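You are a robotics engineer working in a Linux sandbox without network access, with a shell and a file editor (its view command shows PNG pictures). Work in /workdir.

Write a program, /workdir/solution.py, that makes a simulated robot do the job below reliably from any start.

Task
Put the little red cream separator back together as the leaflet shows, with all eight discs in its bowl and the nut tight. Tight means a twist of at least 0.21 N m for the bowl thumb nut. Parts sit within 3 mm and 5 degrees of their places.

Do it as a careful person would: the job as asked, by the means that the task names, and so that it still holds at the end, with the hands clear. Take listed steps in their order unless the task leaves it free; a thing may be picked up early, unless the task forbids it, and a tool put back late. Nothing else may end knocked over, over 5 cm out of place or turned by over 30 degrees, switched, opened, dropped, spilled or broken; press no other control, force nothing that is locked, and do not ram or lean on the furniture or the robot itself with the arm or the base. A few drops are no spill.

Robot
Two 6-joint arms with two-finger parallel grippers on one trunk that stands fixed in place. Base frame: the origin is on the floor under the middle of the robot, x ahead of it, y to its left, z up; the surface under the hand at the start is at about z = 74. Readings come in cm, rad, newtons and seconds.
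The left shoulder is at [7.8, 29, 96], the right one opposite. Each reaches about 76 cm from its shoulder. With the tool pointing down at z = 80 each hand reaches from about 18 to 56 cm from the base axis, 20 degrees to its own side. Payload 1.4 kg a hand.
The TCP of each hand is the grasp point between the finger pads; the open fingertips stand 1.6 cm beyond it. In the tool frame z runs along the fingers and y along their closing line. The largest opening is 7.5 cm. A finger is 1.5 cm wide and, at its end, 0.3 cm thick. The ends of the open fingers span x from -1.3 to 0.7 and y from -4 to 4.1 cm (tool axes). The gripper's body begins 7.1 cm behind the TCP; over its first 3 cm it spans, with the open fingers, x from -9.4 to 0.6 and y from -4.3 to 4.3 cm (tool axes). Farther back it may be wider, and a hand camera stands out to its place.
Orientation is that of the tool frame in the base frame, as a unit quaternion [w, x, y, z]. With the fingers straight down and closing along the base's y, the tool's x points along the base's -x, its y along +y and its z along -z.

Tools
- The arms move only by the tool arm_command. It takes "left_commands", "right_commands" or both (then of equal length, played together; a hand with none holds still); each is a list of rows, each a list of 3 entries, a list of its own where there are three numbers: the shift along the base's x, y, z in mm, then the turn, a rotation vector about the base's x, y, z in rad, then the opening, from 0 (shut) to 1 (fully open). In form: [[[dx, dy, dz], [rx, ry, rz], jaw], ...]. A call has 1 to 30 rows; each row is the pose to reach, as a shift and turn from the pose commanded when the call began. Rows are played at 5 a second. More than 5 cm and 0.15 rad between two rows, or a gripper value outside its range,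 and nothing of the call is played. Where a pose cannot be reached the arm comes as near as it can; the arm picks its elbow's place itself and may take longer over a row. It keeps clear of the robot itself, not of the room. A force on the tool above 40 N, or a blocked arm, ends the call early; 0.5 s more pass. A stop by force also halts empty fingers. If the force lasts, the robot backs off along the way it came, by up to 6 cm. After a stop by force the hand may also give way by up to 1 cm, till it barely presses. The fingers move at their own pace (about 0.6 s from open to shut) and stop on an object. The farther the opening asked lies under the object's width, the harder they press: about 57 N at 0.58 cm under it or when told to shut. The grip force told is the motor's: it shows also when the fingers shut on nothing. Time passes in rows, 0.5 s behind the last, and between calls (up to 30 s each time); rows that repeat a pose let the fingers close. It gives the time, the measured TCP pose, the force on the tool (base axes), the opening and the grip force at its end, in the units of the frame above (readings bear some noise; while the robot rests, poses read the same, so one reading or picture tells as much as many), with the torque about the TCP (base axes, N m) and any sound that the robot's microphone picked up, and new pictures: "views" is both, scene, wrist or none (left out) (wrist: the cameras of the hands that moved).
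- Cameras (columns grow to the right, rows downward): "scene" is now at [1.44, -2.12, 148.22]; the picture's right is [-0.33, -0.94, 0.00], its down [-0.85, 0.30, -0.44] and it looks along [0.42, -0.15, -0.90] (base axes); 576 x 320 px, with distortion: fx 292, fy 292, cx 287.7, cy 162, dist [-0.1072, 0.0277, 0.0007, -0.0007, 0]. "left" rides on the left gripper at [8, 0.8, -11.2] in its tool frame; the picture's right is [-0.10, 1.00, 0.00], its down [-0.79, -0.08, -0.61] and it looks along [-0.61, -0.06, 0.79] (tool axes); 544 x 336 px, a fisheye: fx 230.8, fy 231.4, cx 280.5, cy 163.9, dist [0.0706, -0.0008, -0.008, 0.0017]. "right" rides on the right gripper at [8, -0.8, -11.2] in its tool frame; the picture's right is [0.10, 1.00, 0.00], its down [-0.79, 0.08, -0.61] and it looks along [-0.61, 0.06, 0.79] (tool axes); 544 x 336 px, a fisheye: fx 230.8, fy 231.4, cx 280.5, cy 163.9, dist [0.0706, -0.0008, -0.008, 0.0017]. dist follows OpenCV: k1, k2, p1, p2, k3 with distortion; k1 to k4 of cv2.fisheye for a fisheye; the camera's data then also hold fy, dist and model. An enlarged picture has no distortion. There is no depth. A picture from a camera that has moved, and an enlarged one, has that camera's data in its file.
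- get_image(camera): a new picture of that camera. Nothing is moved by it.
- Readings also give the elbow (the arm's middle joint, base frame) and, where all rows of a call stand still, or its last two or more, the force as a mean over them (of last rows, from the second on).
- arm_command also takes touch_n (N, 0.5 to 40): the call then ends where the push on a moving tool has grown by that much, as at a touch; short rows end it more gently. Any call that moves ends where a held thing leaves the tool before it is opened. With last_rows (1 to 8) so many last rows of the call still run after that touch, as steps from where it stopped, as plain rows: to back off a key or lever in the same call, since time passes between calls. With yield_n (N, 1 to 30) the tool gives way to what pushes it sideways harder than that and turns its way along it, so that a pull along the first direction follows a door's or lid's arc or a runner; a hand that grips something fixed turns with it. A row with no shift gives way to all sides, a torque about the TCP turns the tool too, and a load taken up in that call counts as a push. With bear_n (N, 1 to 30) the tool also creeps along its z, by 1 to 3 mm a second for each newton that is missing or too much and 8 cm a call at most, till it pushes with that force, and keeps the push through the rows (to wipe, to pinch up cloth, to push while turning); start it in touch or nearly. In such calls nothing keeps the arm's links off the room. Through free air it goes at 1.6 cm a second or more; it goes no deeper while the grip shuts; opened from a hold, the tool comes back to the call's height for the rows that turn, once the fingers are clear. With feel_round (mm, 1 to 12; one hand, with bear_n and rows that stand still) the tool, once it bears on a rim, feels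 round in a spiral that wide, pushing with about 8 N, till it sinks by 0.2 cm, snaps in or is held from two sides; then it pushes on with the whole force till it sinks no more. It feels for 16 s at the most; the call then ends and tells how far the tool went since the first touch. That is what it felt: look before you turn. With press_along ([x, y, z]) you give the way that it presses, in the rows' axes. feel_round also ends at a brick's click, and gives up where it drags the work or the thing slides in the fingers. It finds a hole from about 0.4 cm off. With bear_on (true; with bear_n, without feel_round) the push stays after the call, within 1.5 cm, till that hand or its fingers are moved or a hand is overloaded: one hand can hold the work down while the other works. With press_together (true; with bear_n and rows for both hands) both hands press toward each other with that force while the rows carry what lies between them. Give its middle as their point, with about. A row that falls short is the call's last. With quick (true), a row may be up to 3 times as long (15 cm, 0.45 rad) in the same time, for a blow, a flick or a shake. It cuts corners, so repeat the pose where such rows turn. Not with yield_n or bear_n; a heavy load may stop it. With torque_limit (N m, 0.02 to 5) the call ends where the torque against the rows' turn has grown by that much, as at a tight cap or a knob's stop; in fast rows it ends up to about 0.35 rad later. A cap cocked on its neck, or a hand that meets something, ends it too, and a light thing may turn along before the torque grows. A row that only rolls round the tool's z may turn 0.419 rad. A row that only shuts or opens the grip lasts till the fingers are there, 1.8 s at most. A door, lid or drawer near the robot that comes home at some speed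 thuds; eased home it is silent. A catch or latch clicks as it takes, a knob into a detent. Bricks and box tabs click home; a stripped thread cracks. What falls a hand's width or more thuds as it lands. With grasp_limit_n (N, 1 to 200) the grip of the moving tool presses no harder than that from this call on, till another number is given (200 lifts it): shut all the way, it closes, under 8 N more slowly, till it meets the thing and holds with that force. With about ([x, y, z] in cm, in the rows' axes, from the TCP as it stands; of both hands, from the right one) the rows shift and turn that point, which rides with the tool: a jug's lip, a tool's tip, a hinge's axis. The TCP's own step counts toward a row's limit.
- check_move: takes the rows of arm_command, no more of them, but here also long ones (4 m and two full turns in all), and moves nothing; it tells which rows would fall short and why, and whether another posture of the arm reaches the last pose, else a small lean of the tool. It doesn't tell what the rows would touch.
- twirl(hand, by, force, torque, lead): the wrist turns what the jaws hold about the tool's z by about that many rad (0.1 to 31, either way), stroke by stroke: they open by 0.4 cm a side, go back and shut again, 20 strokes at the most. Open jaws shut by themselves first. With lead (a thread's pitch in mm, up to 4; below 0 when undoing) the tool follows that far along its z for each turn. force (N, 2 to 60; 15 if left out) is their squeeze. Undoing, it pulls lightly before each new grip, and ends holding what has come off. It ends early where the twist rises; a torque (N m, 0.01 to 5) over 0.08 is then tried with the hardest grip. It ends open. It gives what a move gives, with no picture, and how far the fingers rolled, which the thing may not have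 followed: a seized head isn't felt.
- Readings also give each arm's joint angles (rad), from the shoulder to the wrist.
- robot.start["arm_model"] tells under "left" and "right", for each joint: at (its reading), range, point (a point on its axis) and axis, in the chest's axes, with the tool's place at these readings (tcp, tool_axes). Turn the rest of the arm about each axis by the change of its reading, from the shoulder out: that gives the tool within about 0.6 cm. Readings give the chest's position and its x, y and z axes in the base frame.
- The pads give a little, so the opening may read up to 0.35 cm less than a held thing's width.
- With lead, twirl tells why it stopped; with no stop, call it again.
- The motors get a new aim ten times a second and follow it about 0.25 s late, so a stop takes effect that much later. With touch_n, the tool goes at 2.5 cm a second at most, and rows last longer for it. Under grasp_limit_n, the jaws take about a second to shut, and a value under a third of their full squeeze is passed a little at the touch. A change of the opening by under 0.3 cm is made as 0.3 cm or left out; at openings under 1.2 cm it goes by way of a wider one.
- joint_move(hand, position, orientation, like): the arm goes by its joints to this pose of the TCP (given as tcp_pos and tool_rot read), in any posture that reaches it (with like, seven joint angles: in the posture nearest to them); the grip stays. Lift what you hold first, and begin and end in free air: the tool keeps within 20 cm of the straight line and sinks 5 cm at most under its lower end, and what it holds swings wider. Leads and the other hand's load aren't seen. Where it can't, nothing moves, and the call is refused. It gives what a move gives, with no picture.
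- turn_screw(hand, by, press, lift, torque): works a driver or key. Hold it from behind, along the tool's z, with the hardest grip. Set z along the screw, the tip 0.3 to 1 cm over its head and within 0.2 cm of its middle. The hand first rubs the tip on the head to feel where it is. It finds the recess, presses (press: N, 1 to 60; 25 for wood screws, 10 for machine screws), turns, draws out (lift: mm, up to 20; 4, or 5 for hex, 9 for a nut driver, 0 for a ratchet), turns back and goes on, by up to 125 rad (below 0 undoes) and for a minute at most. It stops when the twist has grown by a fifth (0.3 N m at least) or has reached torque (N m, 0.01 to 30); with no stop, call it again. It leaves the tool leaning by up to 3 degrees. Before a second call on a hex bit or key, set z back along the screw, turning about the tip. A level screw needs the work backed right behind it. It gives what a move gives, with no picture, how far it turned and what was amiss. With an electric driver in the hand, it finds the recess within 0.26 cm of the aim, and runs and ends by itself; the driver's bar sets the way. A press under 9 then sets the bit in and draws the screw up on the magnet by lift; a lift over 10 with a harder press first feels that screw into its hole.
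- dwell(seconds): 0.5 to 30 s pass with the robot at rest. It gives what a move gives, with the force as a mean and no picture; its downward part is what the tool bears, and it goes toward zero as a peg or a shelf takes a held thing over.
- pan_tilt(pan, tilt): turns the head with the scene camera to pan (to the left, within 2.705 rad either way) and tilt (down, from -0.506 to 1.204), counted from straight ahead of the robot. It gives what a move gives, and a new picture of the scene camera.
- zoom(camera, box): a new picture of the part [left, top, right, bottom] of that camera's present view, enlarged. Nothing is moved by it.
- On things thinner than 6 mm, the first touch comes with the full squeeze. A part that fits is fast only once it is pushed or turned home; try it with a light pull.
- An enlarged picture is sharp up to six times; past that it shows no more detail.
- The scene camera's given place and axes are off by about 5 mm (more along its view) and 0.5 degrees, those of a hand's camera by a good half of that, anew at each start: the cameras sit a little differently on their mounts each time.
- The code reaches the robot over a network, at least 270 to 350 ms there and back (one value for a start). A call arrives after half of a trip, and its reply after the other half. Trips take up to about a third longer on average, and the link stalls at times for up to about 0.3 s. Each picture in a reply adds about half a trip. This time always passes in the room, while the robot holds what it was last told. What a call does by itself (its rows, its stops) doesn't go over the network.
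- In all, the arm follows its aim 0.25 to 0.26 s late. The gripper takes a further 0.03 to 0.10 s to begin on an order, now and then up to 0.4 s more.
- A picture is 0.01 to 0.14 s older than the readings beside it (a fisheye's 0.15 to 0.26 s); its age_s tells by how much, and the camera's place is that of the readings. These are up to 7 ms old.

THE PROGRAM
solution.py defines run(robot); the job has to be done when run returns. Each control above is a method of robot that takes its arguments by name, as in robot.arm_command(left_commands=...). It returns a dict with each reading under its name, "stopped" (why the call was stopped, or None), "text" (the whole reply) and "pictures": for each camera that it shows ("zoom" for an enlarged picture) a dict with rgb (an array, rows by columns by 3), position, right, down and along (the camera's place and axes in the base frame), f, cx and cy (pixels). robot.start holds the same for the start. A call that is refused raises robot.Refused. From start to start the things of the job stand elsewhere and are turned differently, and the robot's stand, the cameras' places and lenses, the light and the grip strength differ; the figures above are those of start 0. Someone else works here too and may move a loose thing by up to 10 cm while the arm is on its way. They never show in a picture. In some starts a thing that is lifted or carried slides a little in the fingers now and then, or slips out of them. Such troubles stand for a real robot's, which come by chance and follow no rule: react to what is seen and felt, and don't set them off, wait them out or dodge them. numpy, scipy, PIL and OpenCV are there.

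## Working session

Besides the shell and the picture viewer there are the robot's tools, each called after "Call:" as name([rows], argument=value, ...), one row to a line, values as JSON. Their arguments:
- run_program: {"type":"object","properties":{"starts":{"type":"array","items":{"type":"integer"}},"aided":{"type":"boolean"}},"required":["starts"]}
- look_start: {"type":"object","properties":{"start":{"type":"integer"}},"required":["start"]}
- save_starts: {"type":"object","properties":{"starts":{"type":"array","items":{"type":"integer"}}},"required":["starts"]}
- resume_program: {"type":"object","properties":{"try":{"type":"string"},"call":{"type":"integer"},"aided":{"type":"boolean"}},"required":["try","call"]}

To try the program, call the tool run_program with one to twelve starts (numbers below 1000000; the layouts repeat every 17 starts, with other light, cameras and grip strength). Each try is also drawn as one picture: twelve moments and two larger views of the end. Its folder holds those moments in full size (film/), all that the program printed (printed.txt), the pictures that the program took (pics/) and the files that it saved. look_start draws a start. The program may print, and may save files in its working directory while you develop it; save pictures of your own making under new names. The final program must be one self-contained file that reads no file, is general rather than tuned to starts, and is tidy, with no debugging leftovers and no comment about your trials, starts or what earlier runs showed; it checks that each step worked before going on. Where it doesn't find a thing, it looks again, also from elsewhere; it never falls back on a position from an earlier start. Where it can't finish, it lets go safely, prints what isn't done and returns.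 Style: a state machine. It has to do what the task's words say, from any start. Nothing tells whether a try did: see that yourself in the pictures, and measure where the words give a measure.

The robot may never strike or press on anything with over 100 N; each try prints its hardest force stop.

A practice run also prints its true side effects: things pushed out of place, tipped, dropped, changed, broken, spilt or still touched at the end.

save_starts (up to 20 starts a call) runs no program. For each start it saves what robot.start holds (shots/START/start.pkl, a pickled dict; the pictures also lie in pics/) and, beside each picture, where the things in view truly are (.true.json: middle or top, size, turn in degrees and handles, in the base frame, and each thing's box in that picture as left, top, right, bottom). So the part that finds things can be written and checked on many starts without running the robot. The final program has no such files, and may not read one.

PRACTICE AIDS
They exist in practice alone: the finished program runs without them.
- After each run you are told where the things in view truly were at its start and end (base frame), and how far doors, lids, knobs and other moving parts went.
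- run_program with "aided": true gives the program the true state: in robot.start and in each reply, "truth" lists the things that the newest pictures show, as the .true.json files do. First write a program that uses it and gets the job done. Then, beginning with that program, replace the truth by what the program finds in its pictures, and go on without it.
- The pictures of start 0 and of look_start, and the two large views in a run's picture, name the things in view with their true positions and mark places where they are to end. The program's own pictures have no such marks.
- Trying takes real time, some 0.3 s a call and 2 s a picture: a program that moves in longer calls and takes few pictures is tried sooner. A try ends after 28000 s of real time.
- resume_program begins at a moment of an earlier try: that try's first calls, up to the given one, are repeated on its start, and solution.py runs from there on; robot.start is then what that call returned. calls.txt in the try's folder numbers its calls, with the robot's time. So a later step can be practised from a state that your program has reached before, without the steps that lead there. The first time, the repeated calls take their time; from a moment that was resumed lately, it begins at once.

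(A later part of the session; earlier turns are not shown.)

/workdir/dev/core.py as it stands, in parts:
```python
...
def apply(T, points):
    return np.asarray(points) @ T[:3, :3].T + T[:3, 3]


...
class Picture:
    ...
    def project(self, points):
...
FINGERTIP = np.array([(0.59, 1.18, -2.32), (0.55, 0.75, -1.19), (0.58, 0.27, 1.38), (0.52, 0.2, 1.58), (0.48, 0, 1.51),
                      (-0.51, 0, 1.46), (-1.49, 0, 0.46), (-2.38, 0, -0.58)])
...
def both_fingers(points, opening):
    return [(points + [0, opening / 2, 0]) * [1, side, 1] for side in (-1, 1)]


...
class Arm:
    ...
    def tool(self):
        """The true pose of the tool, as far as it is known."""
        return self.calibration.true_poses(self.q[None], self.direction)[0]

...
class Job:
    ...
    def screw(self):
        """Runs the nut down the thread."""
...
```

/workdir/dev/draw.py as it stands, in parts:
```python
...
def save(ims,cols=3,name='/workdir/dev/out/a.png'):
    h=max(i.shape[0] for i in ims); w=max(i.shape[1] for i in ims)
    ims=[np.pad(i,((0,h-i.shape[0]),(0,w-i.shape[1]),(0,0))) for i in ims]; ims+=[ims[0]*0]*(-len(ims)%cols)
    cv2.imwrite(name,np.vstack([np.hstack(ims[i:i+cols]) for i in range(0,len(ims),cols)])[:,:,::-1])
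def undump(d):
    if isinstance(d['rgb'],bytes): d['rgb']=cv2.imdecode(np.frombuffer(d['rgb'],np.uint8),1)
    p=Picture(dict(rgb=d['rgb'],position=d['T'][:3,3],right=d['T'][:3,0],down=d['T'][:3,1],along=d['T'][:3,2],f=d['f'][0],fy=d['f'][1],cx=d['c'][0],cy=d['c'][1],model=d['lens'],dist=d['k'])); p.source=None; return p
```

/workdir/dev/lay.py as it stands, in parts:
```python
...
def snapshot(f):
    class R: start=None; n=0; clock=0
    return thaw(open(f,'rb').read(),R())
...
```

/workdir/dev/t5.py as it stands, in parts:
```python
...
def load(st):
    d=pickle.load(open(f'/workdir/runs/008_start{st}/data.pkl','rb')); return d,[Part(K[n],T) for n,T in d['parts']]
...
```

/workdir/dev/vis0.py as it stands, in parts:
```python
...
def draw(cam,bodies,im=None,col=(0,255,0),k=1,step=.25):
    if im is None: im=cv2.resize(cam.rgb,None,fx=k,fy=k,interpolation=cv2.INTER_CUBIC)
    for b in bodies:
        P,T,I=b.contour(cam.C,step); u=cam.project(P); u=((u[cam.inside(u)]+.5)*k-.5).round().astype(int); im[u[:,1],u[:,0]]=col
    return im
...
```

```bash
cd /workdir; python3 - <<'E'
import cv2,numpy as np,pickle
a=cv2.imread('runs/022_start3/film/10_425s.png'); print(a.shape)
ims=[cv2.resize(a[60:330,170:440],(544,544),interpolation=cv2.INTER_CUBIC)]
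for n in (171,189):
    d=pickle.load(open(f'runs/022_start3/p{n:04d}.pkl','rb')); ims.append(cv2.imdecode(np.frombuffer(d['rgb'],np.uint8),1)[:,:,::-1])
cv2.imwrite('dev/out/a.png',np.hstack(ims))
E
```

```text
(400, 640, 3)
```

View /workdir/dev/out/a.png

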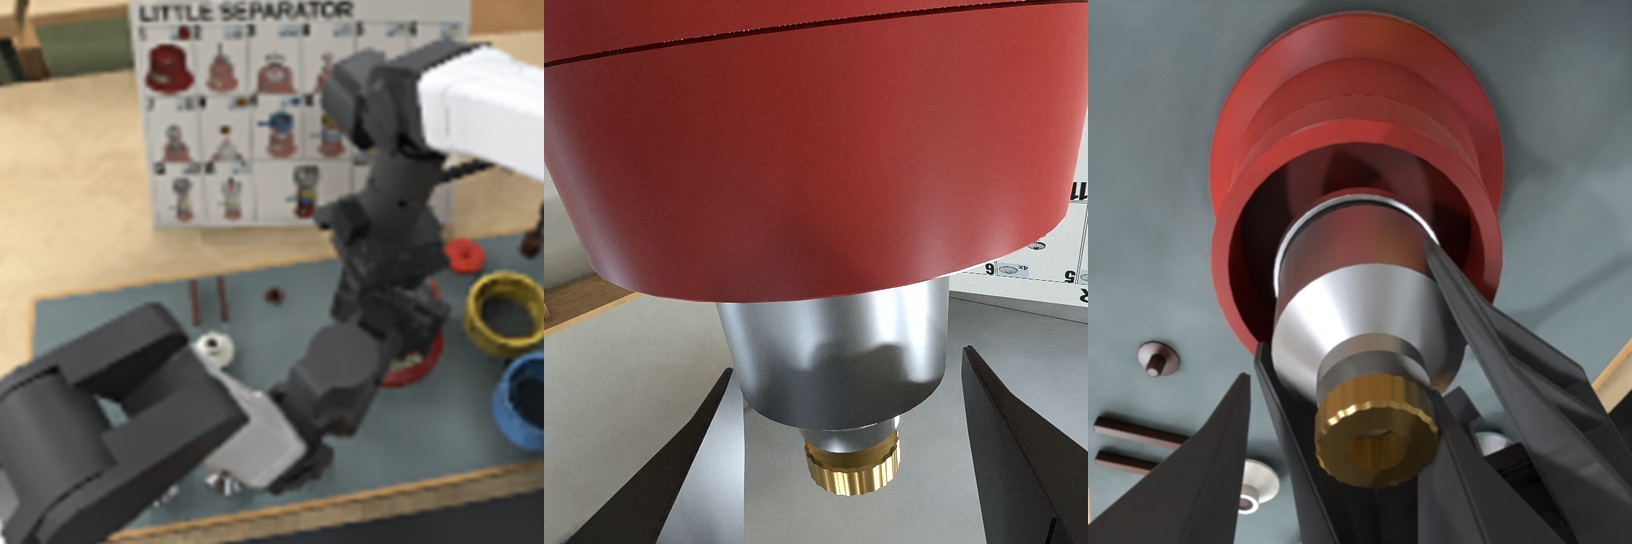

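```bash
cd /workdir/dev; cat > t20.py <<'E'
exec(open('/workdir/dev/lay.py').read())
import draw
ims=[]
for run,n in(('022_start3',181),('022_start0',125)):
    d=pickle.load(open(f'../runs/{run}/p{n:04d}.pkl','rb')); p=draw.undump(d)
    job=snapshot(glob.glob(f'../runs/{run}/s*-screw.bin')[0]); L=job.world.arms[0]; print(L.tool.round(2),L.width,d['tool'].round(2))
    im=cv2.resize((255*(p.rgb/255.)**.5).astype(np.uint8),None,fx=1.5,fy=1.5,interpolation=cv2.INTER_CUBIC)
    for P in both_fingers(np.array([*FINGERTIP[::-1][:4],(.8,0,-7.1),(-7,0,-7.1),FINGERTIP[-1]]),L.width):
        u=p.project(apply(L.tool,P))*1.5; cv2.polylines(im,[u.astype(np.int32)],False,(0,255,0),1)
    ims.append(im)
draw.save(ims,2)
E
python3 t20.py
```

```text
[[ -0.     0.62   0.79  40.18]
 [ -0.     0.79  -0.62 -17.81]
 [ -1.    -0.     0.    87.45]
 [  0.     0.     0.     1.  ]] 5.77 [[  0.36  -0.93  -0.03  40.41]
 [ -0.93  -0.36   0.08 -18.3 ]
 [ -0.08  -0.    -1.    95.77]
 [  0.     0.     0.     1.  ]]
[[ -0.04   0.76   0.65  40.63]
 [  0.05   0.65  -0.76 -10.11]
 [ -1.     0.    -0.07  87.52]
 [  0.     0.     0.     1.  ]] 5.74 [[  0.63  -0.77  -0.11  41.49]
 [ -0.76  -0.63   0.12 -10.68]
 [ -0.16   0.    -0.99  95.88]
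 [  0.     0.     0.     1.  ]]
```

View /workdir/dev/out/a.png

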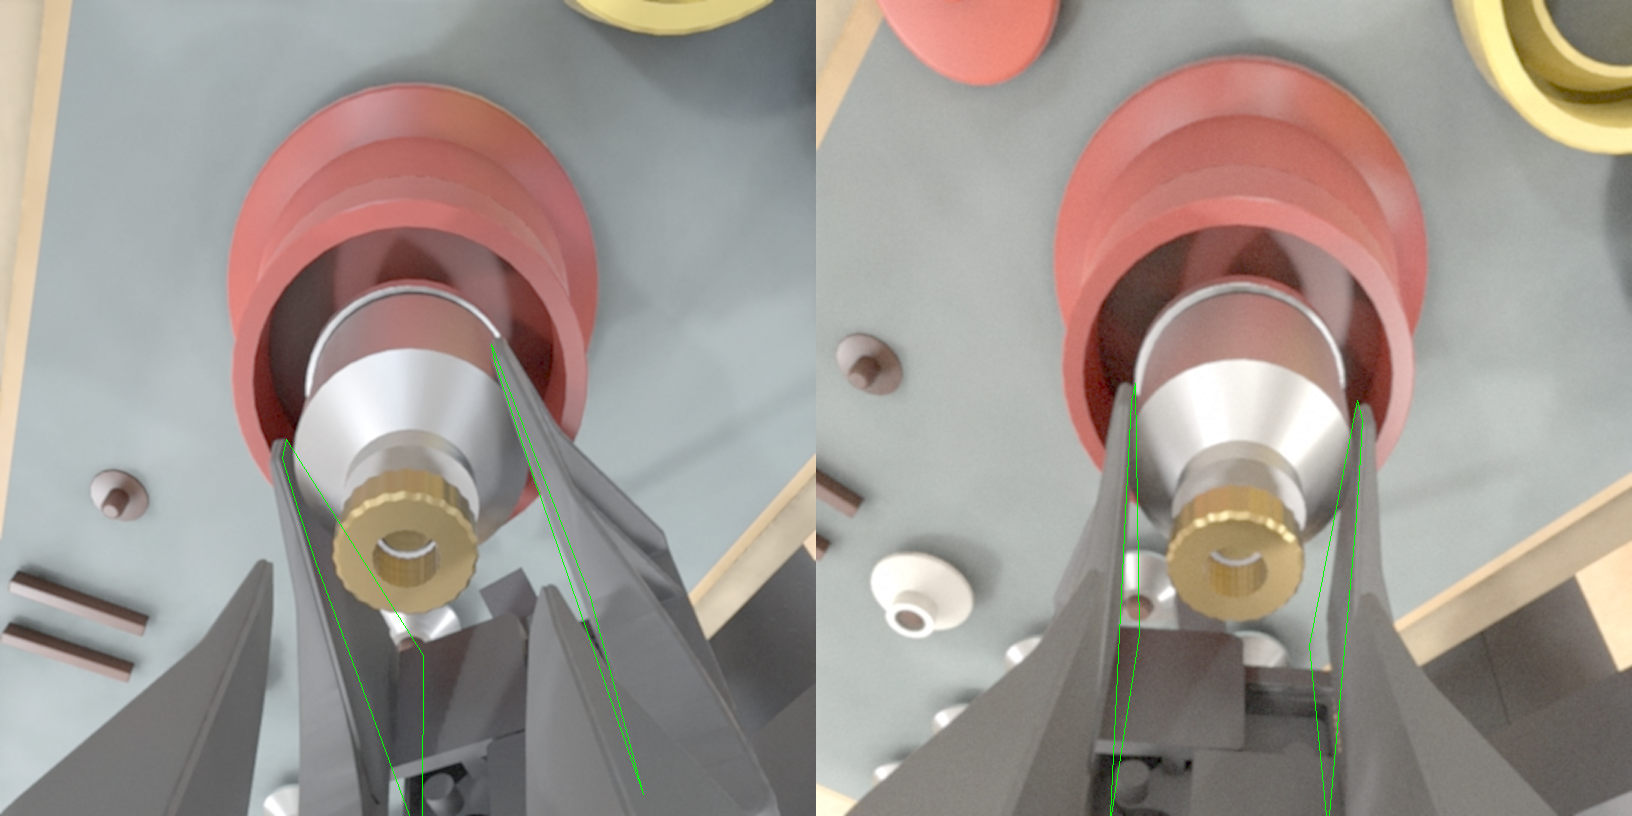

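```bash
cd /workdir; wc -l dev/src/*.py; ls dev; ls
```

```text
  305 dev/src/a_geometry.py
  277 dev/src/b_vision.py
  186 dev/src/c_parts.py
  343 dev/src/d_arm.py
  188 dev/src/e_world.py
  158 dev/src/f_plan.py
  482 dev/src/g_job.py
 1939 total
base.py
build.sh
core.py
dbg.py
draw.py
e1.py
e2.py
e3.py
e4.py
g1.py
g2.py
g3.py
g4.py
g5.py
g6.py
g7.py
g8.py
lag.py
lay.py
lg.sh
mock.py
mont.py
out
plot.py
rec.py
refine.py
resume.sh
shapes0.py
show.py
src
t1.py
t10.py
t11.py
t12.py
t13.py
t14.py
t15.py
t16.py
t17.py
t18.py
t19.py
t2.py
t20.py
t3.py
t4.py
t5.py
t6.py
t7.py
t8.py
t9.py
tab.py
vis0.py
x1.py
x2.py
x3.py
x3p.py
x4.py
x5.py
__pycache__
dev
pics
runs
shots
solution.py
start0
```

```bash
cd /workdir; cat dev/src/c_parts.py dev/src/d_arm.py
```

```text
# ---------------------------------------------------------------- the parts

TABLE, MAT = 74.0, 74.9


def rod(radius, top, bottom=0.0):
    return Lathe([(0, bottom), (radius, bottom), (radius, top), (0, top)])


def stand_pieces():
    """The stand with its label, which is on the +x side."""
    body = Lathe([(0, 0), (6.78, 0), (6.78, 1.2), (5.6, 2), (5.2, 6), (5.2, 9), (4.6, 9), (4.6, 6), (1.1, 6),
                  (1.1, 6.4), (0.48, 6.4), (0.48, 7.55), (0.3, 7.8), (0, 7.8)], smooth=(3, 4, 7))
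    arc = np.linspace(-32.2, 32.2, 13) * DEG
    lower, upper = Lathe.revolve((5.58, 2.81), arc), Lathe.revolve((5.34, 5.22), -arc)
    return solid(body) + solid(Wire([*lower, *upper, lower[0]], 0.25))


def spout_pieces(height):
    """A spout with its tube along +x."""
    body = Lathe([(4.2, 0), (4.5, 0), (4.5, 0.7), (5.2, 0.7), (5.2, height - 0.05), (4.6, height), (4.6, 1.0),
                  (4.3, 1.0), (3.6, height - 1.2), (3.4, height - 1.2)], smooth=(1, 2, 6, 7))
    tube = Lathe([(0, 0), (0.94, 0), (0.8, 6.1), (0, 6.1)], smooth=(1,))
    return solid(body) + [(tube, pose((5.15, 0, 1.92), turn([0, 96.5 * DEG, 0])))]


def cone_pieces(top):
    return solid(Lathe([(0.75, 0.97), (2.3, 0), (2.42, 0), (2.42, 0.22), (1.1, 1.2)]
                       + [(1.1, top)] * (top > 1.2) + [(0.75, top)], smooth=(0, 1)))


PEG = solid(Lathe([(0, 0), (1.5, 0), (1.5, 1.2), (0.62, 1.2), (0.62, 2.7), (0.3, 3.0), (0, 3.0)]))
BARS = [(rod(0.38, 6.95), pose((3.47, side * 1.77, 0.62), turn([0, -90 * DEG, 0]))) for side in (-1, 1)]
SOCKET = solid(rod(1.4, 3.5))

COLOURS = {
    "red": lambda r, g, b: r > 1.7 * np.maximum(g, b),
    "blue": lambda r, g, b: b > 1.35 * r,
    "yellow": lambda r, g, b: (g > 1.55 * b) & (r < 1.6 * g),
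    "white": lambda r, g, b: (g > 110) & (r < 1.3 * b) & (b < 1.15 * r),
    "steel": lambda r, g, b: (r < 1.4 * b) & (b < 1.3 * r) & (g > 30),
    "black": lambda r, g, b: np.maximum(r, g) < 75,
}


@dataclass(eq=False)
class Kind:
    name: str
    pieces: list
    colour: str
    rest: float = 0.0       # height over the mat at which its holder bears it
    holder: list = None
    count: int = 1

    @property
    def shape(self):
        return self.pieces[0][0]


STAND = Kind("stand", stand_pieces(), "red")
BASE = Kind("bowl base", solid(Lathe(
    [(0, 0), (1.4, 0), (1.4, 1.8), (3.1, 1.8), (3.1, 2.4), (2.53, 2.4), (2.4, 2.8), (1.1, 2.8), (1.1, 3.7),
     (0.7, 3.7), (0.7, 9.58), (0.55, 9.77), (0, 9.77)])), "steel")
RING = Kind("bowl ring", solid(Lathe([(2.56, 0), (2.94, 0), (2.93, 0.35), (2.57, 0.35)])), "black", 1.0, BARS)
DISC = Kind("cone disc", cone_pieces(1.2), "steel", 1.2, PEG, 8)
DIVIDER = Kind("dividing disc", cone_pieces(2.2), "white", 1.2, PEG)
HOOD = Kind("bowl hood", solid(Lathe(
    [(0.73, 5.2), (2.65, 3.8), (2.65, 0), (2.95, 0), (2.95, 4), (1.6, 5.2), (1.6, 6), (0.73, 6)],
    smooth=(0, 1))), "steel")
NUT = Kind("thumb nut", solid(Lathe([(0.72, 0), (1.54, 0), (1.54, 1.1), (1.45, 1.2), (0.72, 1.2)], smooth=(3,))), "yellow")
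SKIM_SPOUT = Kind("skim milk spout", spout_pieces(5.2), "blue")
CREAM_SPOUT = Kind("cream spout", spout_pieces(4.2), "yellow")
CHAMBER = Kind("float chamber", solid(Lathe(
    [(0, 0), (4.5, 0), (4.5, 0.7), (5.2, 0.7), (5.2, 4.24), (4.57, 4.3), (4.57, 0.9), (3.2, 0.9), (3.2, 2.31),
     (2.97, 2.45), (2.95, 0.9), (0, 0.9)], smooth=(1, 2, 6, 7))), "white")
FLOAT = Kind("float", solid(Lathe(
    [(0, 0), (2.5, 0), (2.7, 0.15), (2.7, 0.82), (2.52, 1.02), (0.68, 1.02), (0.68, 2.05), (0.59, 2.2), (0, 2.2)],
    smooth=(1, 3, 4, 6))), "red")
TANK = Kind("tank", solid(Lathe(
    [(0, 0), (4.5, 0), (4.5, 0.7), (5.22, 0.7), (7.0, 3.6), (7.16, 8.55), (6.69, 8.55), (6.6, 3.8), (4.96, 0.9),
     (1.1, 0.9), (1.1, 3.3), (0.8, 3.3), (0.55, 2.8), (0.55, 0.9), (0, 0.9)], smooth=(1, 2, 4, 7, 9, 12, 13))), "steel")
PLUG = Kind("plug", solid(Lathe(
    [(0, 0), (0.49, 0), (0.49, 8.05), (1.07, 8.05), (1.07, 9.4), (0.87, 9.6), (0, 9.6)], smooth=(5,))),
    "black", 0.5, SOCKET)
KINDS = [STAND, SKIM_SPOUT, CREAM_SPOUT, TANK, CHAMBER, BASE, DIVIDER, DISC, HOOD, RING, FLOAT, PLUG, NUT]


# ---------------------------------------------------------------- the leaflet

@dataclass
class Grip:
    height: float           # of the contact on the part
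    depth: float            # of the fingertips under the contact
    width: float            # of what the fingers close on
    opening: float          # while they come and go
    force: float
    wall: float = 0.0       # radius of the wall that is pinched; 0 for a grip across the middle
    tilt: float = 12.0      # how far the tool best leans (degrees)


GRIPS = {
    BASE: Grip(7.4, 1.3, 1.4, 3.6, 40),
    RING: Grip(0.17, 0.5, 5.9, 6.9, 18),
    DISC: Grip(0.11, 0.7, 4.84, 6.2, 15),
    DIVIDER: Grip(0.11, 0.7, 4.84, 6.2, 15),
    HOOD: Grip(2.9, 1.3, 5.9, 7.5, 25),
    NUT: Grip(0.75, 0.5, 3.1, 5.0, 25, tilt=0),
    SKIM_SPOUT: Grip(4.2, 0.5, 0.6, 1.45, 40, wall=4.9),
    CREAM_SPOUT: Grip(3.2, 0.5, 0.6, 1.45, 40, wall=4.9),
    CHAMBER: Grip(3.2, 0.5, 0.6, 1.8, 40, wall=4.9),
    FLOAT: Grip(1.8, 0.5, 1.36, 2.8, 15, tilt=20),
    TANK: Grip(7.4, 1.3, 0.47, 2.4, 55, wall=6.92, tilt=35),
    PLUG: Grip(8.75, 1.0, 2.14, 3.8, 30, tilt=35),
}


@dataclass
class Step:
    kind: Kind
    on: Kind                # the part that guides it
    height: float           # of its seat over that part's foot
    mouth: float            # height over the seat at which it lands if it is out of line
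    floor: float = None     # where the fingertips reach under the part: how low they may come over the seat
    bearing: float = None   # direction of a spout's tube, from the stand's front
    play: float = 0.25      # how far it may seem to be over or under its seat


STEPS = [
    Step(BASE, STAND, 6.4, 1.4),
    Step(RING, BASE, 2.4, 0.7, floor=0.1, play=0.18),
    *[Step(DISC, BASE, 2.9 + 0.388 * k, 6.2 - 0.388 * k, floor=0.3, play=0.45) for k in range(8)],
    Step(DIVIDER, BASE, 6.0, 3.1, floor=0.3, play=0.45),
    Step(HOOD, BASE, 2.8, 3.4),
    Step(NUT, BASE, 9.7, 0.3, play=0.3),
    Step(SKIM_SPOUT, STAND, 8.3, 0.7, bearing=-60 * DEG),
    Step(CREAM_SPOUT, SKIM_SPOUT, 4.5, 0.7, bearing=60 * DEG),
    Step(CHAMBER, CREAM_SPOUT, 3.5, 0.7),
    Step(FLOAT, CHAMBER, 0.9, 1.5),
    Step(TANK, CHAMBER, 3.6, 0.7),
    Step(PLUG, TANK, 0.9, 2.4),
]
THREAD = 0.9        # how far the nut runs down from the top of the thread
TIGHT = 0.3         # N m


# ---------------------------------------------------------------- the gripper, in the tool frame

# The fingers' y counts outward from the pad.
FINGERTIP = np.array([(0.59, 1.18, -2.32), (0.55, 0.75, -1.19), (0.58, 0.27, 1.38), (0.52, 0.2, 1.58), (0.48, 0, 1.51),
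                      (-0.51, 0, 1.46), (-1.49, 0, 0.46), (-2.38, 0, -0.58)])
FINGER_ROOT = np.array([(0.8, 0, -7.1), (0.8, 2.3, -7.1), (-7, 0, -7.1), (-7, 2.3, -7.1)])
PALM = np.array(list(itertools.product((-9.4, 0.8), (-6, 6), (-7.1, -17))))


def pad_contact(depth, tilt):
    """The middle of the level line across the pads that lies this far over their lowest corner."""
    corner, *far_edge = FINGERTIP[4:] + [0, 0, 0.04]
    up, forward = -np.array([np.sin(tilt), 0, np.cos(tilt)]), np.array([-np.cos(tilt), 0, np.sin(tilt)])
    edge = np.array([corner, *far_edge]) - corner
    return corner + depth * up + forward * (np.interp(depth, edge @ up, edge @ forward) - depth * np.tan(tilt)) / 2


def both_fingers(points, opening):
    return [(points + [0, opening / 2, 0]) * [1, side, 1] for side in (-1, 1)]


def gripper_body(tool, opening):
    corners = both_fingers(np.vstack([FINGERTIP, FINGER_ROOT]), opening)
    return Body([(Block(points, 0.08), np.eye(4)) for points in corners + [PALM]], tool)


def finger_points(opening):
    """Points along the edges of the fingers."""
    tips = [(0.5, 0, 1.55), (0.5, 0.3, 1.55), (-0.5, 0, 1.5), (-0.5, 0.3, 1.5)]
    shares = np.array([0, 0.12, 0.25, 0.4, 0.6, 0.8])[:, None, None]
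    return np.concatenate(both_fingers((tips + shares * (FINGER_ROOT - tips)).reshape(-1, 3), opening))


def hand_balls(camera):
    """Centres and radii of balls that fill the gripper's body and its camera."""
    palm = [(x, y, -8.3, 1.5) for x in np.linspace(-8.2, -0.4, 4) for y in np.linspace(-4.8, 4.8, 5)]
    motor = [(-4.4, 0, z, 3.4) for z in (-11, -14, -17)]
    housing = camera[:3, 3] - 1.3 * camera[:3, 2]
    strut = [(*point, 0.8) for point in np.linspace((0, 0, -13), housing, 4)[:-1]]
    return np.array(palm + motor + strut + [(*housing, 2.0)])

# ---------------------------------------------------------------- the arms

JOINTS = [0, 1, 3, 4, 5, 6]
FULL_OPENING = 7.5
GREATEST_LEAD = np.array([1.5, 1.5, 3.0, 0.06, 0.06, 0.06])
FAST, BRISK, SLOW = 4.0, 1.5, 0.5       # cm per row


class Slipped(Exception):
    """What the hand held has left it."""


class Blocked(Exception):
    """An arm has not got to where it was sent."""


def tool_axes(heading, tilt):
    """Fingers down and closing level; they lean forward by tilt toward the heading."""
    angles = np.stack(np.broadcast_arrays(heading, -np.asarray(tilt)), -1)
    return Rotation.from_euler("ZY", angles).as_matrix() * [-1, 1, -1]


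class Kinematics:
    """A turret, three parallel pitch joints, a side joint and a roll joint."""

    def __init__(self, model, chest):
        self.rest = np.array(model["at"])[JOINTS]
        self.limits = np.array(model["range"])[JOINTS]
        self.points = np.array(model["point"])[JOINTS] + chest
        self.axes = unit(np.array(model["axis"])[JOINTS])
        self.tool = pose(np.array(model["tcp"]) + chest, orthonormal(model["tool_axes"]))
        turret, shoulder, elbow, pitch, side, roll = self.points
        wrist = roll + self.axes[5] * ((side - roll) @ self.axes[5])
        self.wrist = apply(inverse(self.tool), wrist)
        self.links = np.linalg.norm([elbow - shoulder, pitch - elbow, wrist - pitch], axis=1)
        self.offset = np.linalg.norm((shoulder - turret)[:2])
        self.zero, natural = self.angles(self.tool[None])[:2]
        self.signs = np.sign((natural[0] * self.axes).sum(1))
        self.limits[2, 0] = self.rest[2] - self.zero[0, 2] + 0.15      # keeps the elbow a little bent

    def angles(self, T):
        """Geometric joint angles of the tool poses, their axes, and how far the elbow is stretched."""
        wrist = T[:, :3, :3] @ self.wrist + T[:, :3, 3]
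        fingers = T[:, :3, 2]
        out = unit((wrist - self.points[0]) * [1, 1, 0])
        across = np.cross(UP, out)
        pitch = np.arctan2((fingers * out).sum(1), fingers[:, 2]) % (2 * np.pi)
        link = np.sin(pitch)[:, None] * out + np.cos(pitch)[:, None] * UP
        hinge = np.cross(link, across)
        side = np.arcsin(np.clip((fingers * across).sum(1), -1, 1))
        roll = np.arctan2(-(T[:, :3, 1] * hinge).sum(1), (T[:, :3, 0] * hinge).sum(1))
        joint = wrist - self.links[2] * link
        r, z = ((joint - self.points[0]) * out).sum(1) - self.offset, joint[:, 2] - self.points[1, 2]
        upper, fore = self.links[:2]
        bend = np.arccos(np.clip((r * r + z * z - upper ** 2 - fore ** 2) / (2 * upper * fore), -1, 1))
        lift = np.arctan2(r, z) - np.arctan2(fore * np.sin(bend), upper + fore * np.cos(bend))
        angles = np.stack([np.arctan2(out[:, 1], out[:, 0]), lift, bend, pitch - lift - bend, side, roll], 1)
        axes = np.stack([np.broadcast_to(UP, out.shape), across, across, across, hinge, fingers], 1)
        return angles, axes, upper + fore - np.hypot(r, z)

    def solve(self, T):
        """Joint angles for an array of tool poses, and their least margin to a limit (rad)."""
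        angles, _, slack = self.angles(T)
        q = self.rest + self.signs * (angles - self.zero)
        q[:, 5] = wrap(q[:, 5])
        margin = np.minimum(q - self.limits[:, 0], self.limits[:, 1] - q).min(1)
        return q, np.minimum(margin, slack / 6 - 0.05)

    def forward(self, q):
        """Tool poses, joint axes and joint points for an array of joint angles."""
        D = np.tile(np.eye(4), (len(q), 1, 1))
        axes, points = [], []
        for axis, point, angle in zip(self.axes, self.points, (q - self.rest).T):
            axes.append(D[:, :3, :3] @ axis)
            points.append(D[:, :3, :3] @ point + D[:, :3, 3])
            R = turn(np.outer(angle, axis))
            D = D @ pose(point - R @ point, R)
        return D @ self.tool, np.stack(axes, 1), np.stack(points, 1)


class Calibration:
    """The difference between an arm's readings and its true pose.

    The state holds, six numbers each: joint offsets, sag under weight, gear errors, backlash,
    the error of the arm's mount, and a local error that fades as the arm moves on.
    """
    LOCAL = np.r_[[0.08] * 3, [0.2 * DEG] * 3]

    def __init__(self, kinematics, belief):
        self.kinematics, self.belief = kinematics, belief
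        sigma = np.r_[np.array([1.2, 1.5, 1.5, 2, 2, 2.5]) * DEG, np.array([0, 1, 1.2, 1.5, 1, 1]) * DEG,
                      [0.8 * DEG] * 6, [0.07 * DEG] * 6, [0.6] * 3, [1.0 * DEG] * 3, self.LOCAL]
        self.state = np.zeros(36)
        self.state[18:24] = -np.array([0.12, 0.04, 0.04, 0.04, 0, 0]) * DEG
        belief.renew(self, np.diag(sigma ** 2 + 1e-12))

    def correct(self, step):
        self.state += step

    def factors(self, q, direction):
        """What each group of joint errors is multiplied by, and the derivative of the tool's twist by the joints."""
        tool, axes, points = self.kinematics.forward(q)
        tcp = tool[:, None, :3, 3]
        masses = [(points[:, 1:3].mean(1), 1.2, 2), (points[:, 2:4].mean(1), 1.0, 3),
                  (points[:, 4], 0.5, 4), ((points[:, 5] + tcp[:, 0]) / 2, 1.0, 6)]
        load = sum(mass * (np.cross(UP, centre[:, None] - points) * axes).sum(2) * (np.arange(6) < carriers)
                   for centre, mass, carriers in masses) / 40
        factors = np.stack(np.broadcast_arrays(1.0, load, q - [0, 0.5, 1.5, 0.7, 1.57, 0], direction), 1)
        return factors, np.concatenate([np.cross(axes, tcp - points), axes], 2).transpose(0, 2, 1)

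    def true_poses(self, q, direction):
        bent = q + (self.factors(q, direction)[0] * self.state[:24].reshape(4, 6)).sum(1)
        poses = motion(self.state[24:30], self.kinematics.points[0]) @ self.kinematics.forward(bent)[0]
        return motion(self.state[30:], poses[:, :3, 3]) @ poses

    def rates(self, q, direction):
        """Derivative of the tool's twist by the state."""
        (factors,), (jacobian,) = self.factors(q[None], direction)
        lever = self.kinematics.forward(q[None])[0][0, :3, 3] - self.kinematics.points[0]
        return np.hstack([jacobian * factor for factor in factors] + [carried(lever), np.eye(6)])

    def travel(self, distance):
        keep = np.r_[np.ones(30), np.full(6, np.exp(-distance / 15))]
        self.state *= keep
        self.belief.renew(self, np.diag((1 - keep ** 2) * np.r_[np.zeros(30), self.LOCAL ** 2]), {self: np.diag(keep)})


class Arm:
    """Moves one arm through true poses and keeps track of what it was told and where it is."""

    def __init__(self, robot, side, belief):
        self.robot, self.side = robot, side
        self.kinematics = Kinematics(robot.start["arm_model"][side], np.array(robot.start["chest position"]))
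        self.calibration = Calibration(self.kinematics, belief)
        self.turret = self.kinematics.points[0]
        self.direction = np.zeros(6)
        self.q = None
        self.take_readings(robot.start)
        self.commanded, self.lead = self.read.copy(), np.zeros(6)
        self.jaw = 1.0
        self.lens = robot.start["pictures"][side]
        self.mount = self.told_mount = inverse(self.read) @ camera_pose(self.lens)
        self.calibrated = False

    def take_readings(self, reply):
        w, x, y, z = reply[self.side + "_tool_rot"]
        self.take_pose(pose(reply[self.side + "_tcp_pos"], Rotation.from_quat([x, y, z, w]).as_matrix()))
        self.reply, self.width = reply, reply[self.side + "_width"]

    def take_pose(self, read):
        q = self.kinematics.solve(read[None])[0][0]
        if self.q is not None:
            self.direction = np.clip(self.direction + (q - self.q) / 0.003, -1, 1)
            change = twist_to(self.read, read)
            self.calibration.travel(np.linalg.norm(change[:3]) + 15 * np.linalg.norm(change[3:]))
        self.read, self.q = read, q

    @property
    def tool(self):
        """The true pose of the tool, as far as it is known."""
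        return self.calibration.true_poses(self.q[None], self.direction)[0]

    @property
    def camera(self):
        return self.tool @ self.mount

    def balls(self, tools):
        """Centres, for each of the tool poses, and radii of balls that fill the hand and the wrist."""
        balls = hand_balls(self.mount)
        joints = self.kinematics.forward(self.kinematics.solve(tools)[0])[2]
        links = np.stack([joints[:, 4], joints[:, 3], (2 * joints[:, 3] + joints[:, 2]) / 3], 1)
        return np.concatenate([apply_all(tools, balls[:, :3]), links], 1), np.r_[balls[:, 3] + 0.3, [5.0] * 3]

    def camera_rates(self, pivot):
        rates = carried(pivot - self.tool[:3, 3]) @ self.calibration.rates(self.q, self.direction)
        return {self.calibration: rates}

    def look(self, points):
        """An enlarged picture of the hand camera that holds the points."""
        whole = Picture({**self.lens, "rgb": self.lens["rgb"][:8, :8]})
        whole.T = self.camera
        height, width = self.lens["rgb"].shape[:2]
        pixels = whole.project(points).clip(0, [width, height])
        half = np.clip(np.ptp(pixels, axis=0).max() / 2 + 12, 100, height / 2 - 1)
        middle = np.clip((pixels.min(0) + pixels.max(0)) / 2, half, [width - half, height - half])
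        box = np.r_[middle - half, middle + half].tolist()
        return self.still_picture(lambda: self.robot.zoom(camera=self.side, box=box)["pictures"]["zoom"])

    def look_round(self):
        return self.still_picture(lambda: self.robot.get_image(camera=self.side)["pictures"][self.side])

    def still_picture(self, take):
        """Takes a picture, and takes it again while the arm still swings."""
        for _ in range(5):
            data = take()
            drift = twist_to(self.read @ self.told_mount, camera_pose(data))
            if np.linalg.norm(drift[:3]) < 0.15 and np.linalg.norm(drift[3:]) < 0.45 * DEG:
                break
            self.take_readings(self.robot.dwell(seconds=0.5))
        self.take_pose(camera_pose(data) @ inverse(self.told_mount))
        picture = Picture(data)
        picture.T, picture.source = self.camera, self
        return picture

    def find_fingers(self):
        """Learns where the camera sits on the gripper from the fingertips.  Returns whether they were found."""
        tips = both_fingers(FINGERTIP, self.width)
        picture = self.look(apply(self.tool, np.concatenate(tips)))
        picture.T = self.told_mount
        fingers = Body([(Wire(tip, 0.08), np.eye(4)) for tip in tips], np.eye(4))
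        fit = match(picture, [fingers], [], np.zeros(3), spread(0.3, 0.2 * DEG), tries=5)
        if fit.support > 0.55:
            self.mount = inverse(motion(fit.twist, np.zeros(3))) @ self.told_mount
        return fit.support > 0.55

    def joints_for(self, goals, before=None):
        """The joint readings at which the tool truly has these poses, and their margins to the limits."""
        q, margin = self.kinematics.solve(goals)
        for _ in range(3):
            direction = 0.0 if before is None else np.clip(self.direction + (q - before) / 0.003, -1, 1)
            read = self.kinematics.forward(q)[0] @ inverse(self.calibration.true_poses(q, direction)) @ goals
            q, margin = self.kinematics.solve(read)
        return q, margin

    def leg(self, start, goal, straight):
        """Joint angles along a straight line or along the joints' own arcs."""
        limits = self.kinematics.limits + [0.02, -0.02]
        end = np.clip(self.joints_for(goal[None], start)[0][0], *limits.T)
        first, last = self.kinematics.forward(np.array([start, end]))[0]
        twist = twist_to(first, last)
        count = 2 + int(np.linalg.norm(twist[:3]) + 20 * np.abs(end - start).max())
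        shares = np.arange(1, count + 1)[:, None] / count
        if not straight:
            return start + shares * (end - start)
        line = np.array([motion(twist * share, first[:3, 3]) @ first for share in shares])
        return np.clip(self.kinematics.solve(line)[0], *limits.T)

    def trajectory(self, legs):
        """Joint angles, one set a row, along legs of (goal, straight, cm per row), with rounded corners."""
        path, pace = [self.q], []
        for goal, straight, speed in legs:
            q = self.leg(path[-1], goal, straight)
            path.extend(q)
            pace.extend([speed] * len(q))
        path = np.array(path)
        poses = self.kinematics.forward(path)[0]
        shifts = np.linalg.norm(np.diff(poses[:, :3, 3], axis=0), axis=1)
        turns = np.linalg.norm(rotation_vector(poses[1:, :3, :3] @ poses[:-1, :3, :3].transpose(0, 2, 1)), axis=1)
        lengths = np.max([shifts, 30 * turns, 33 * np.abs(np.diff(path[:, :4], axis=0)).max(1)], 0) + 1e-6
        time = np.r_[0, np.cumsum(lengths / pace)]
        count = int(np.ceil(time[-1]))
        window = np.hanning(2 + int(np.clip(1.5 * min(max(pace), lengths.sum()) + 1, 1, 6)))[1:-1]
        moments = np.arange(2 - len(window), count + len(window)) * time[-1] / count
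        return np.stack([np.convolve(np.interp(moments, time, column), window / window.sum(), "valid")
                         for column in path.T], 1)

    def play(self, poses, opening=None, **options):
        """Sends commanded poses.  Returns why the arm stopped early, or None."""
        if opening is not None:
            self.jaw = float(np.clip(opening / FULL_OPENING, 0, 1))
        for first in range(0, len(poses), 30):
            line = [self.commanded] + poses[first:first + 30]
            rows = [[(10 * twist[:3]).tolist(), twist[3:].tolist(), self.jaw]
                    for T in line[1:] for twist in [twist_to(self.commanded, T)]]
            self.take_readings(self.robot.arm_command(**{self.side + "_commands": rows}, **options))
            stopped = self.reply["stopped"] or ("out of reach" if "out of reach" in self.reply["text"] else None)
            if stopped:
                self.commanded = self.nearest_on(line) if "row's line" in stopped else self.read.copy()
                if "left the tool" in stopped:
                    raise Slipped
                return stopped
            self.commanded = line[-1]
        return None

    def nearest_on(self, poses):
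        """The pose along a line of poses that is nearest to the reading."""
        line = [motion(twist_to(a, b) * share, a[:3, 3]) @ a for a, b in zip(poses, poses[1:])
                for share in np.linspace(0, 1, 6)]
        return min(line, key=lambda T: np.linalg.norm(twist_to(T, self.read) * [1, 1, 1, 10, 10, 10]))

    def move(self, legs, opening=None, free=True, **options):
        """Follows the legs.  The commands lead by as much as the tool last trailed them in free air."""
        poses = self.kinematics.forward(self.trajectory(legs))[0]
        stopped = self.play(list(motion(self.lead, poses[:, :3, 3]) @ poses), opening, **options)
        if free and not stopped:
            self.take_lead()
        return stopped

    def take_lead(self):
        self.lead = np.clip(twist_to(self.read, self.commanded), -GREATEST_LEAD, GREATEST_LEAD)

    def settle(self, goal, tolerance, tries=4):
        """Corrects the pose by the readings until it is within the tolerance (level, upright)."""
        self.take_lead()
        for _ in range(tries):
            miss = twist_to(self.tool, goal)
            if np.all(np.abs([np.linalg.norm(miss[:2]), miss[2]]) < tolerance) and np.linalg.norm(miss[3:]) < 1 * DEG:
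                break
            self.move([(pose(0.03 * unit(miss[:3])) @ goal, True, SLOW)])

    def set_opening(self, opening, rows=1, **options):
        return self.play([self.commanded] * rows, opening, **options)

    def parked(self):
        """A pose at the robot's side, out of the scene camera's view of the table."""
        heading = (40 if self.side == "left" else -78) * DEG
        return pose(self.turret * [1, 1, 0] + [26 * np.cos(heading), 26 * np.sin(heading), 104],
                    tool_axes(heading, 22 * DEG))


class Head:
    """The scene camera."""

    def __init__(self, robot, belief):
        self.robot, self.belief = robot, belief
        self.view = self.camera = None

    def correct(self, step):
        self.camera = motion(step, self.camera[:3, 3]) @ self.camera

    def camera_rates(self, pivot):
        return {self: carried(pivot - self.camera[:3, 3])}

    def aim(self, pan, tilt):
        self.view = Picture(self.robot.pan_tilt(pan=pan, tilt=tilt)["pictures"]["scene"])
        self.view.source, self.camera = self, self.view.T
        self.belief.renew(self, spread([0.5, 0.5, 0.8], 0.5 * DEG, self.camera[:3, :3]))
        return self.view

    def look(self, point, width):
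        """An enlarged picture that spans this width at the point.  The head turns if it has to."""
        self.view.T = self.camera
        if not self.view.shows(self.view.project(point), 25):
            way = point - self.camera[:3, 3]
            self.aim(0.7 * np.arctan2(way[1], way[0]), 1.0)
        span = self.view.focal[0] * width / np.linalg.norm(point - self.camera[:3, 3])
        half = self.view.size * span / self.view.size[0] / 2
        middle = np.clip(self.view.project(point), half, self.view.size - half)
        reply = self.robot.zoom(camera="scene", box=np.r_[middle - half, middle + half].tolist())
        picture = Picture(reply["pictures"]["zoom"])
        picture.T, picture.source = self.camera, self
        return picture
```

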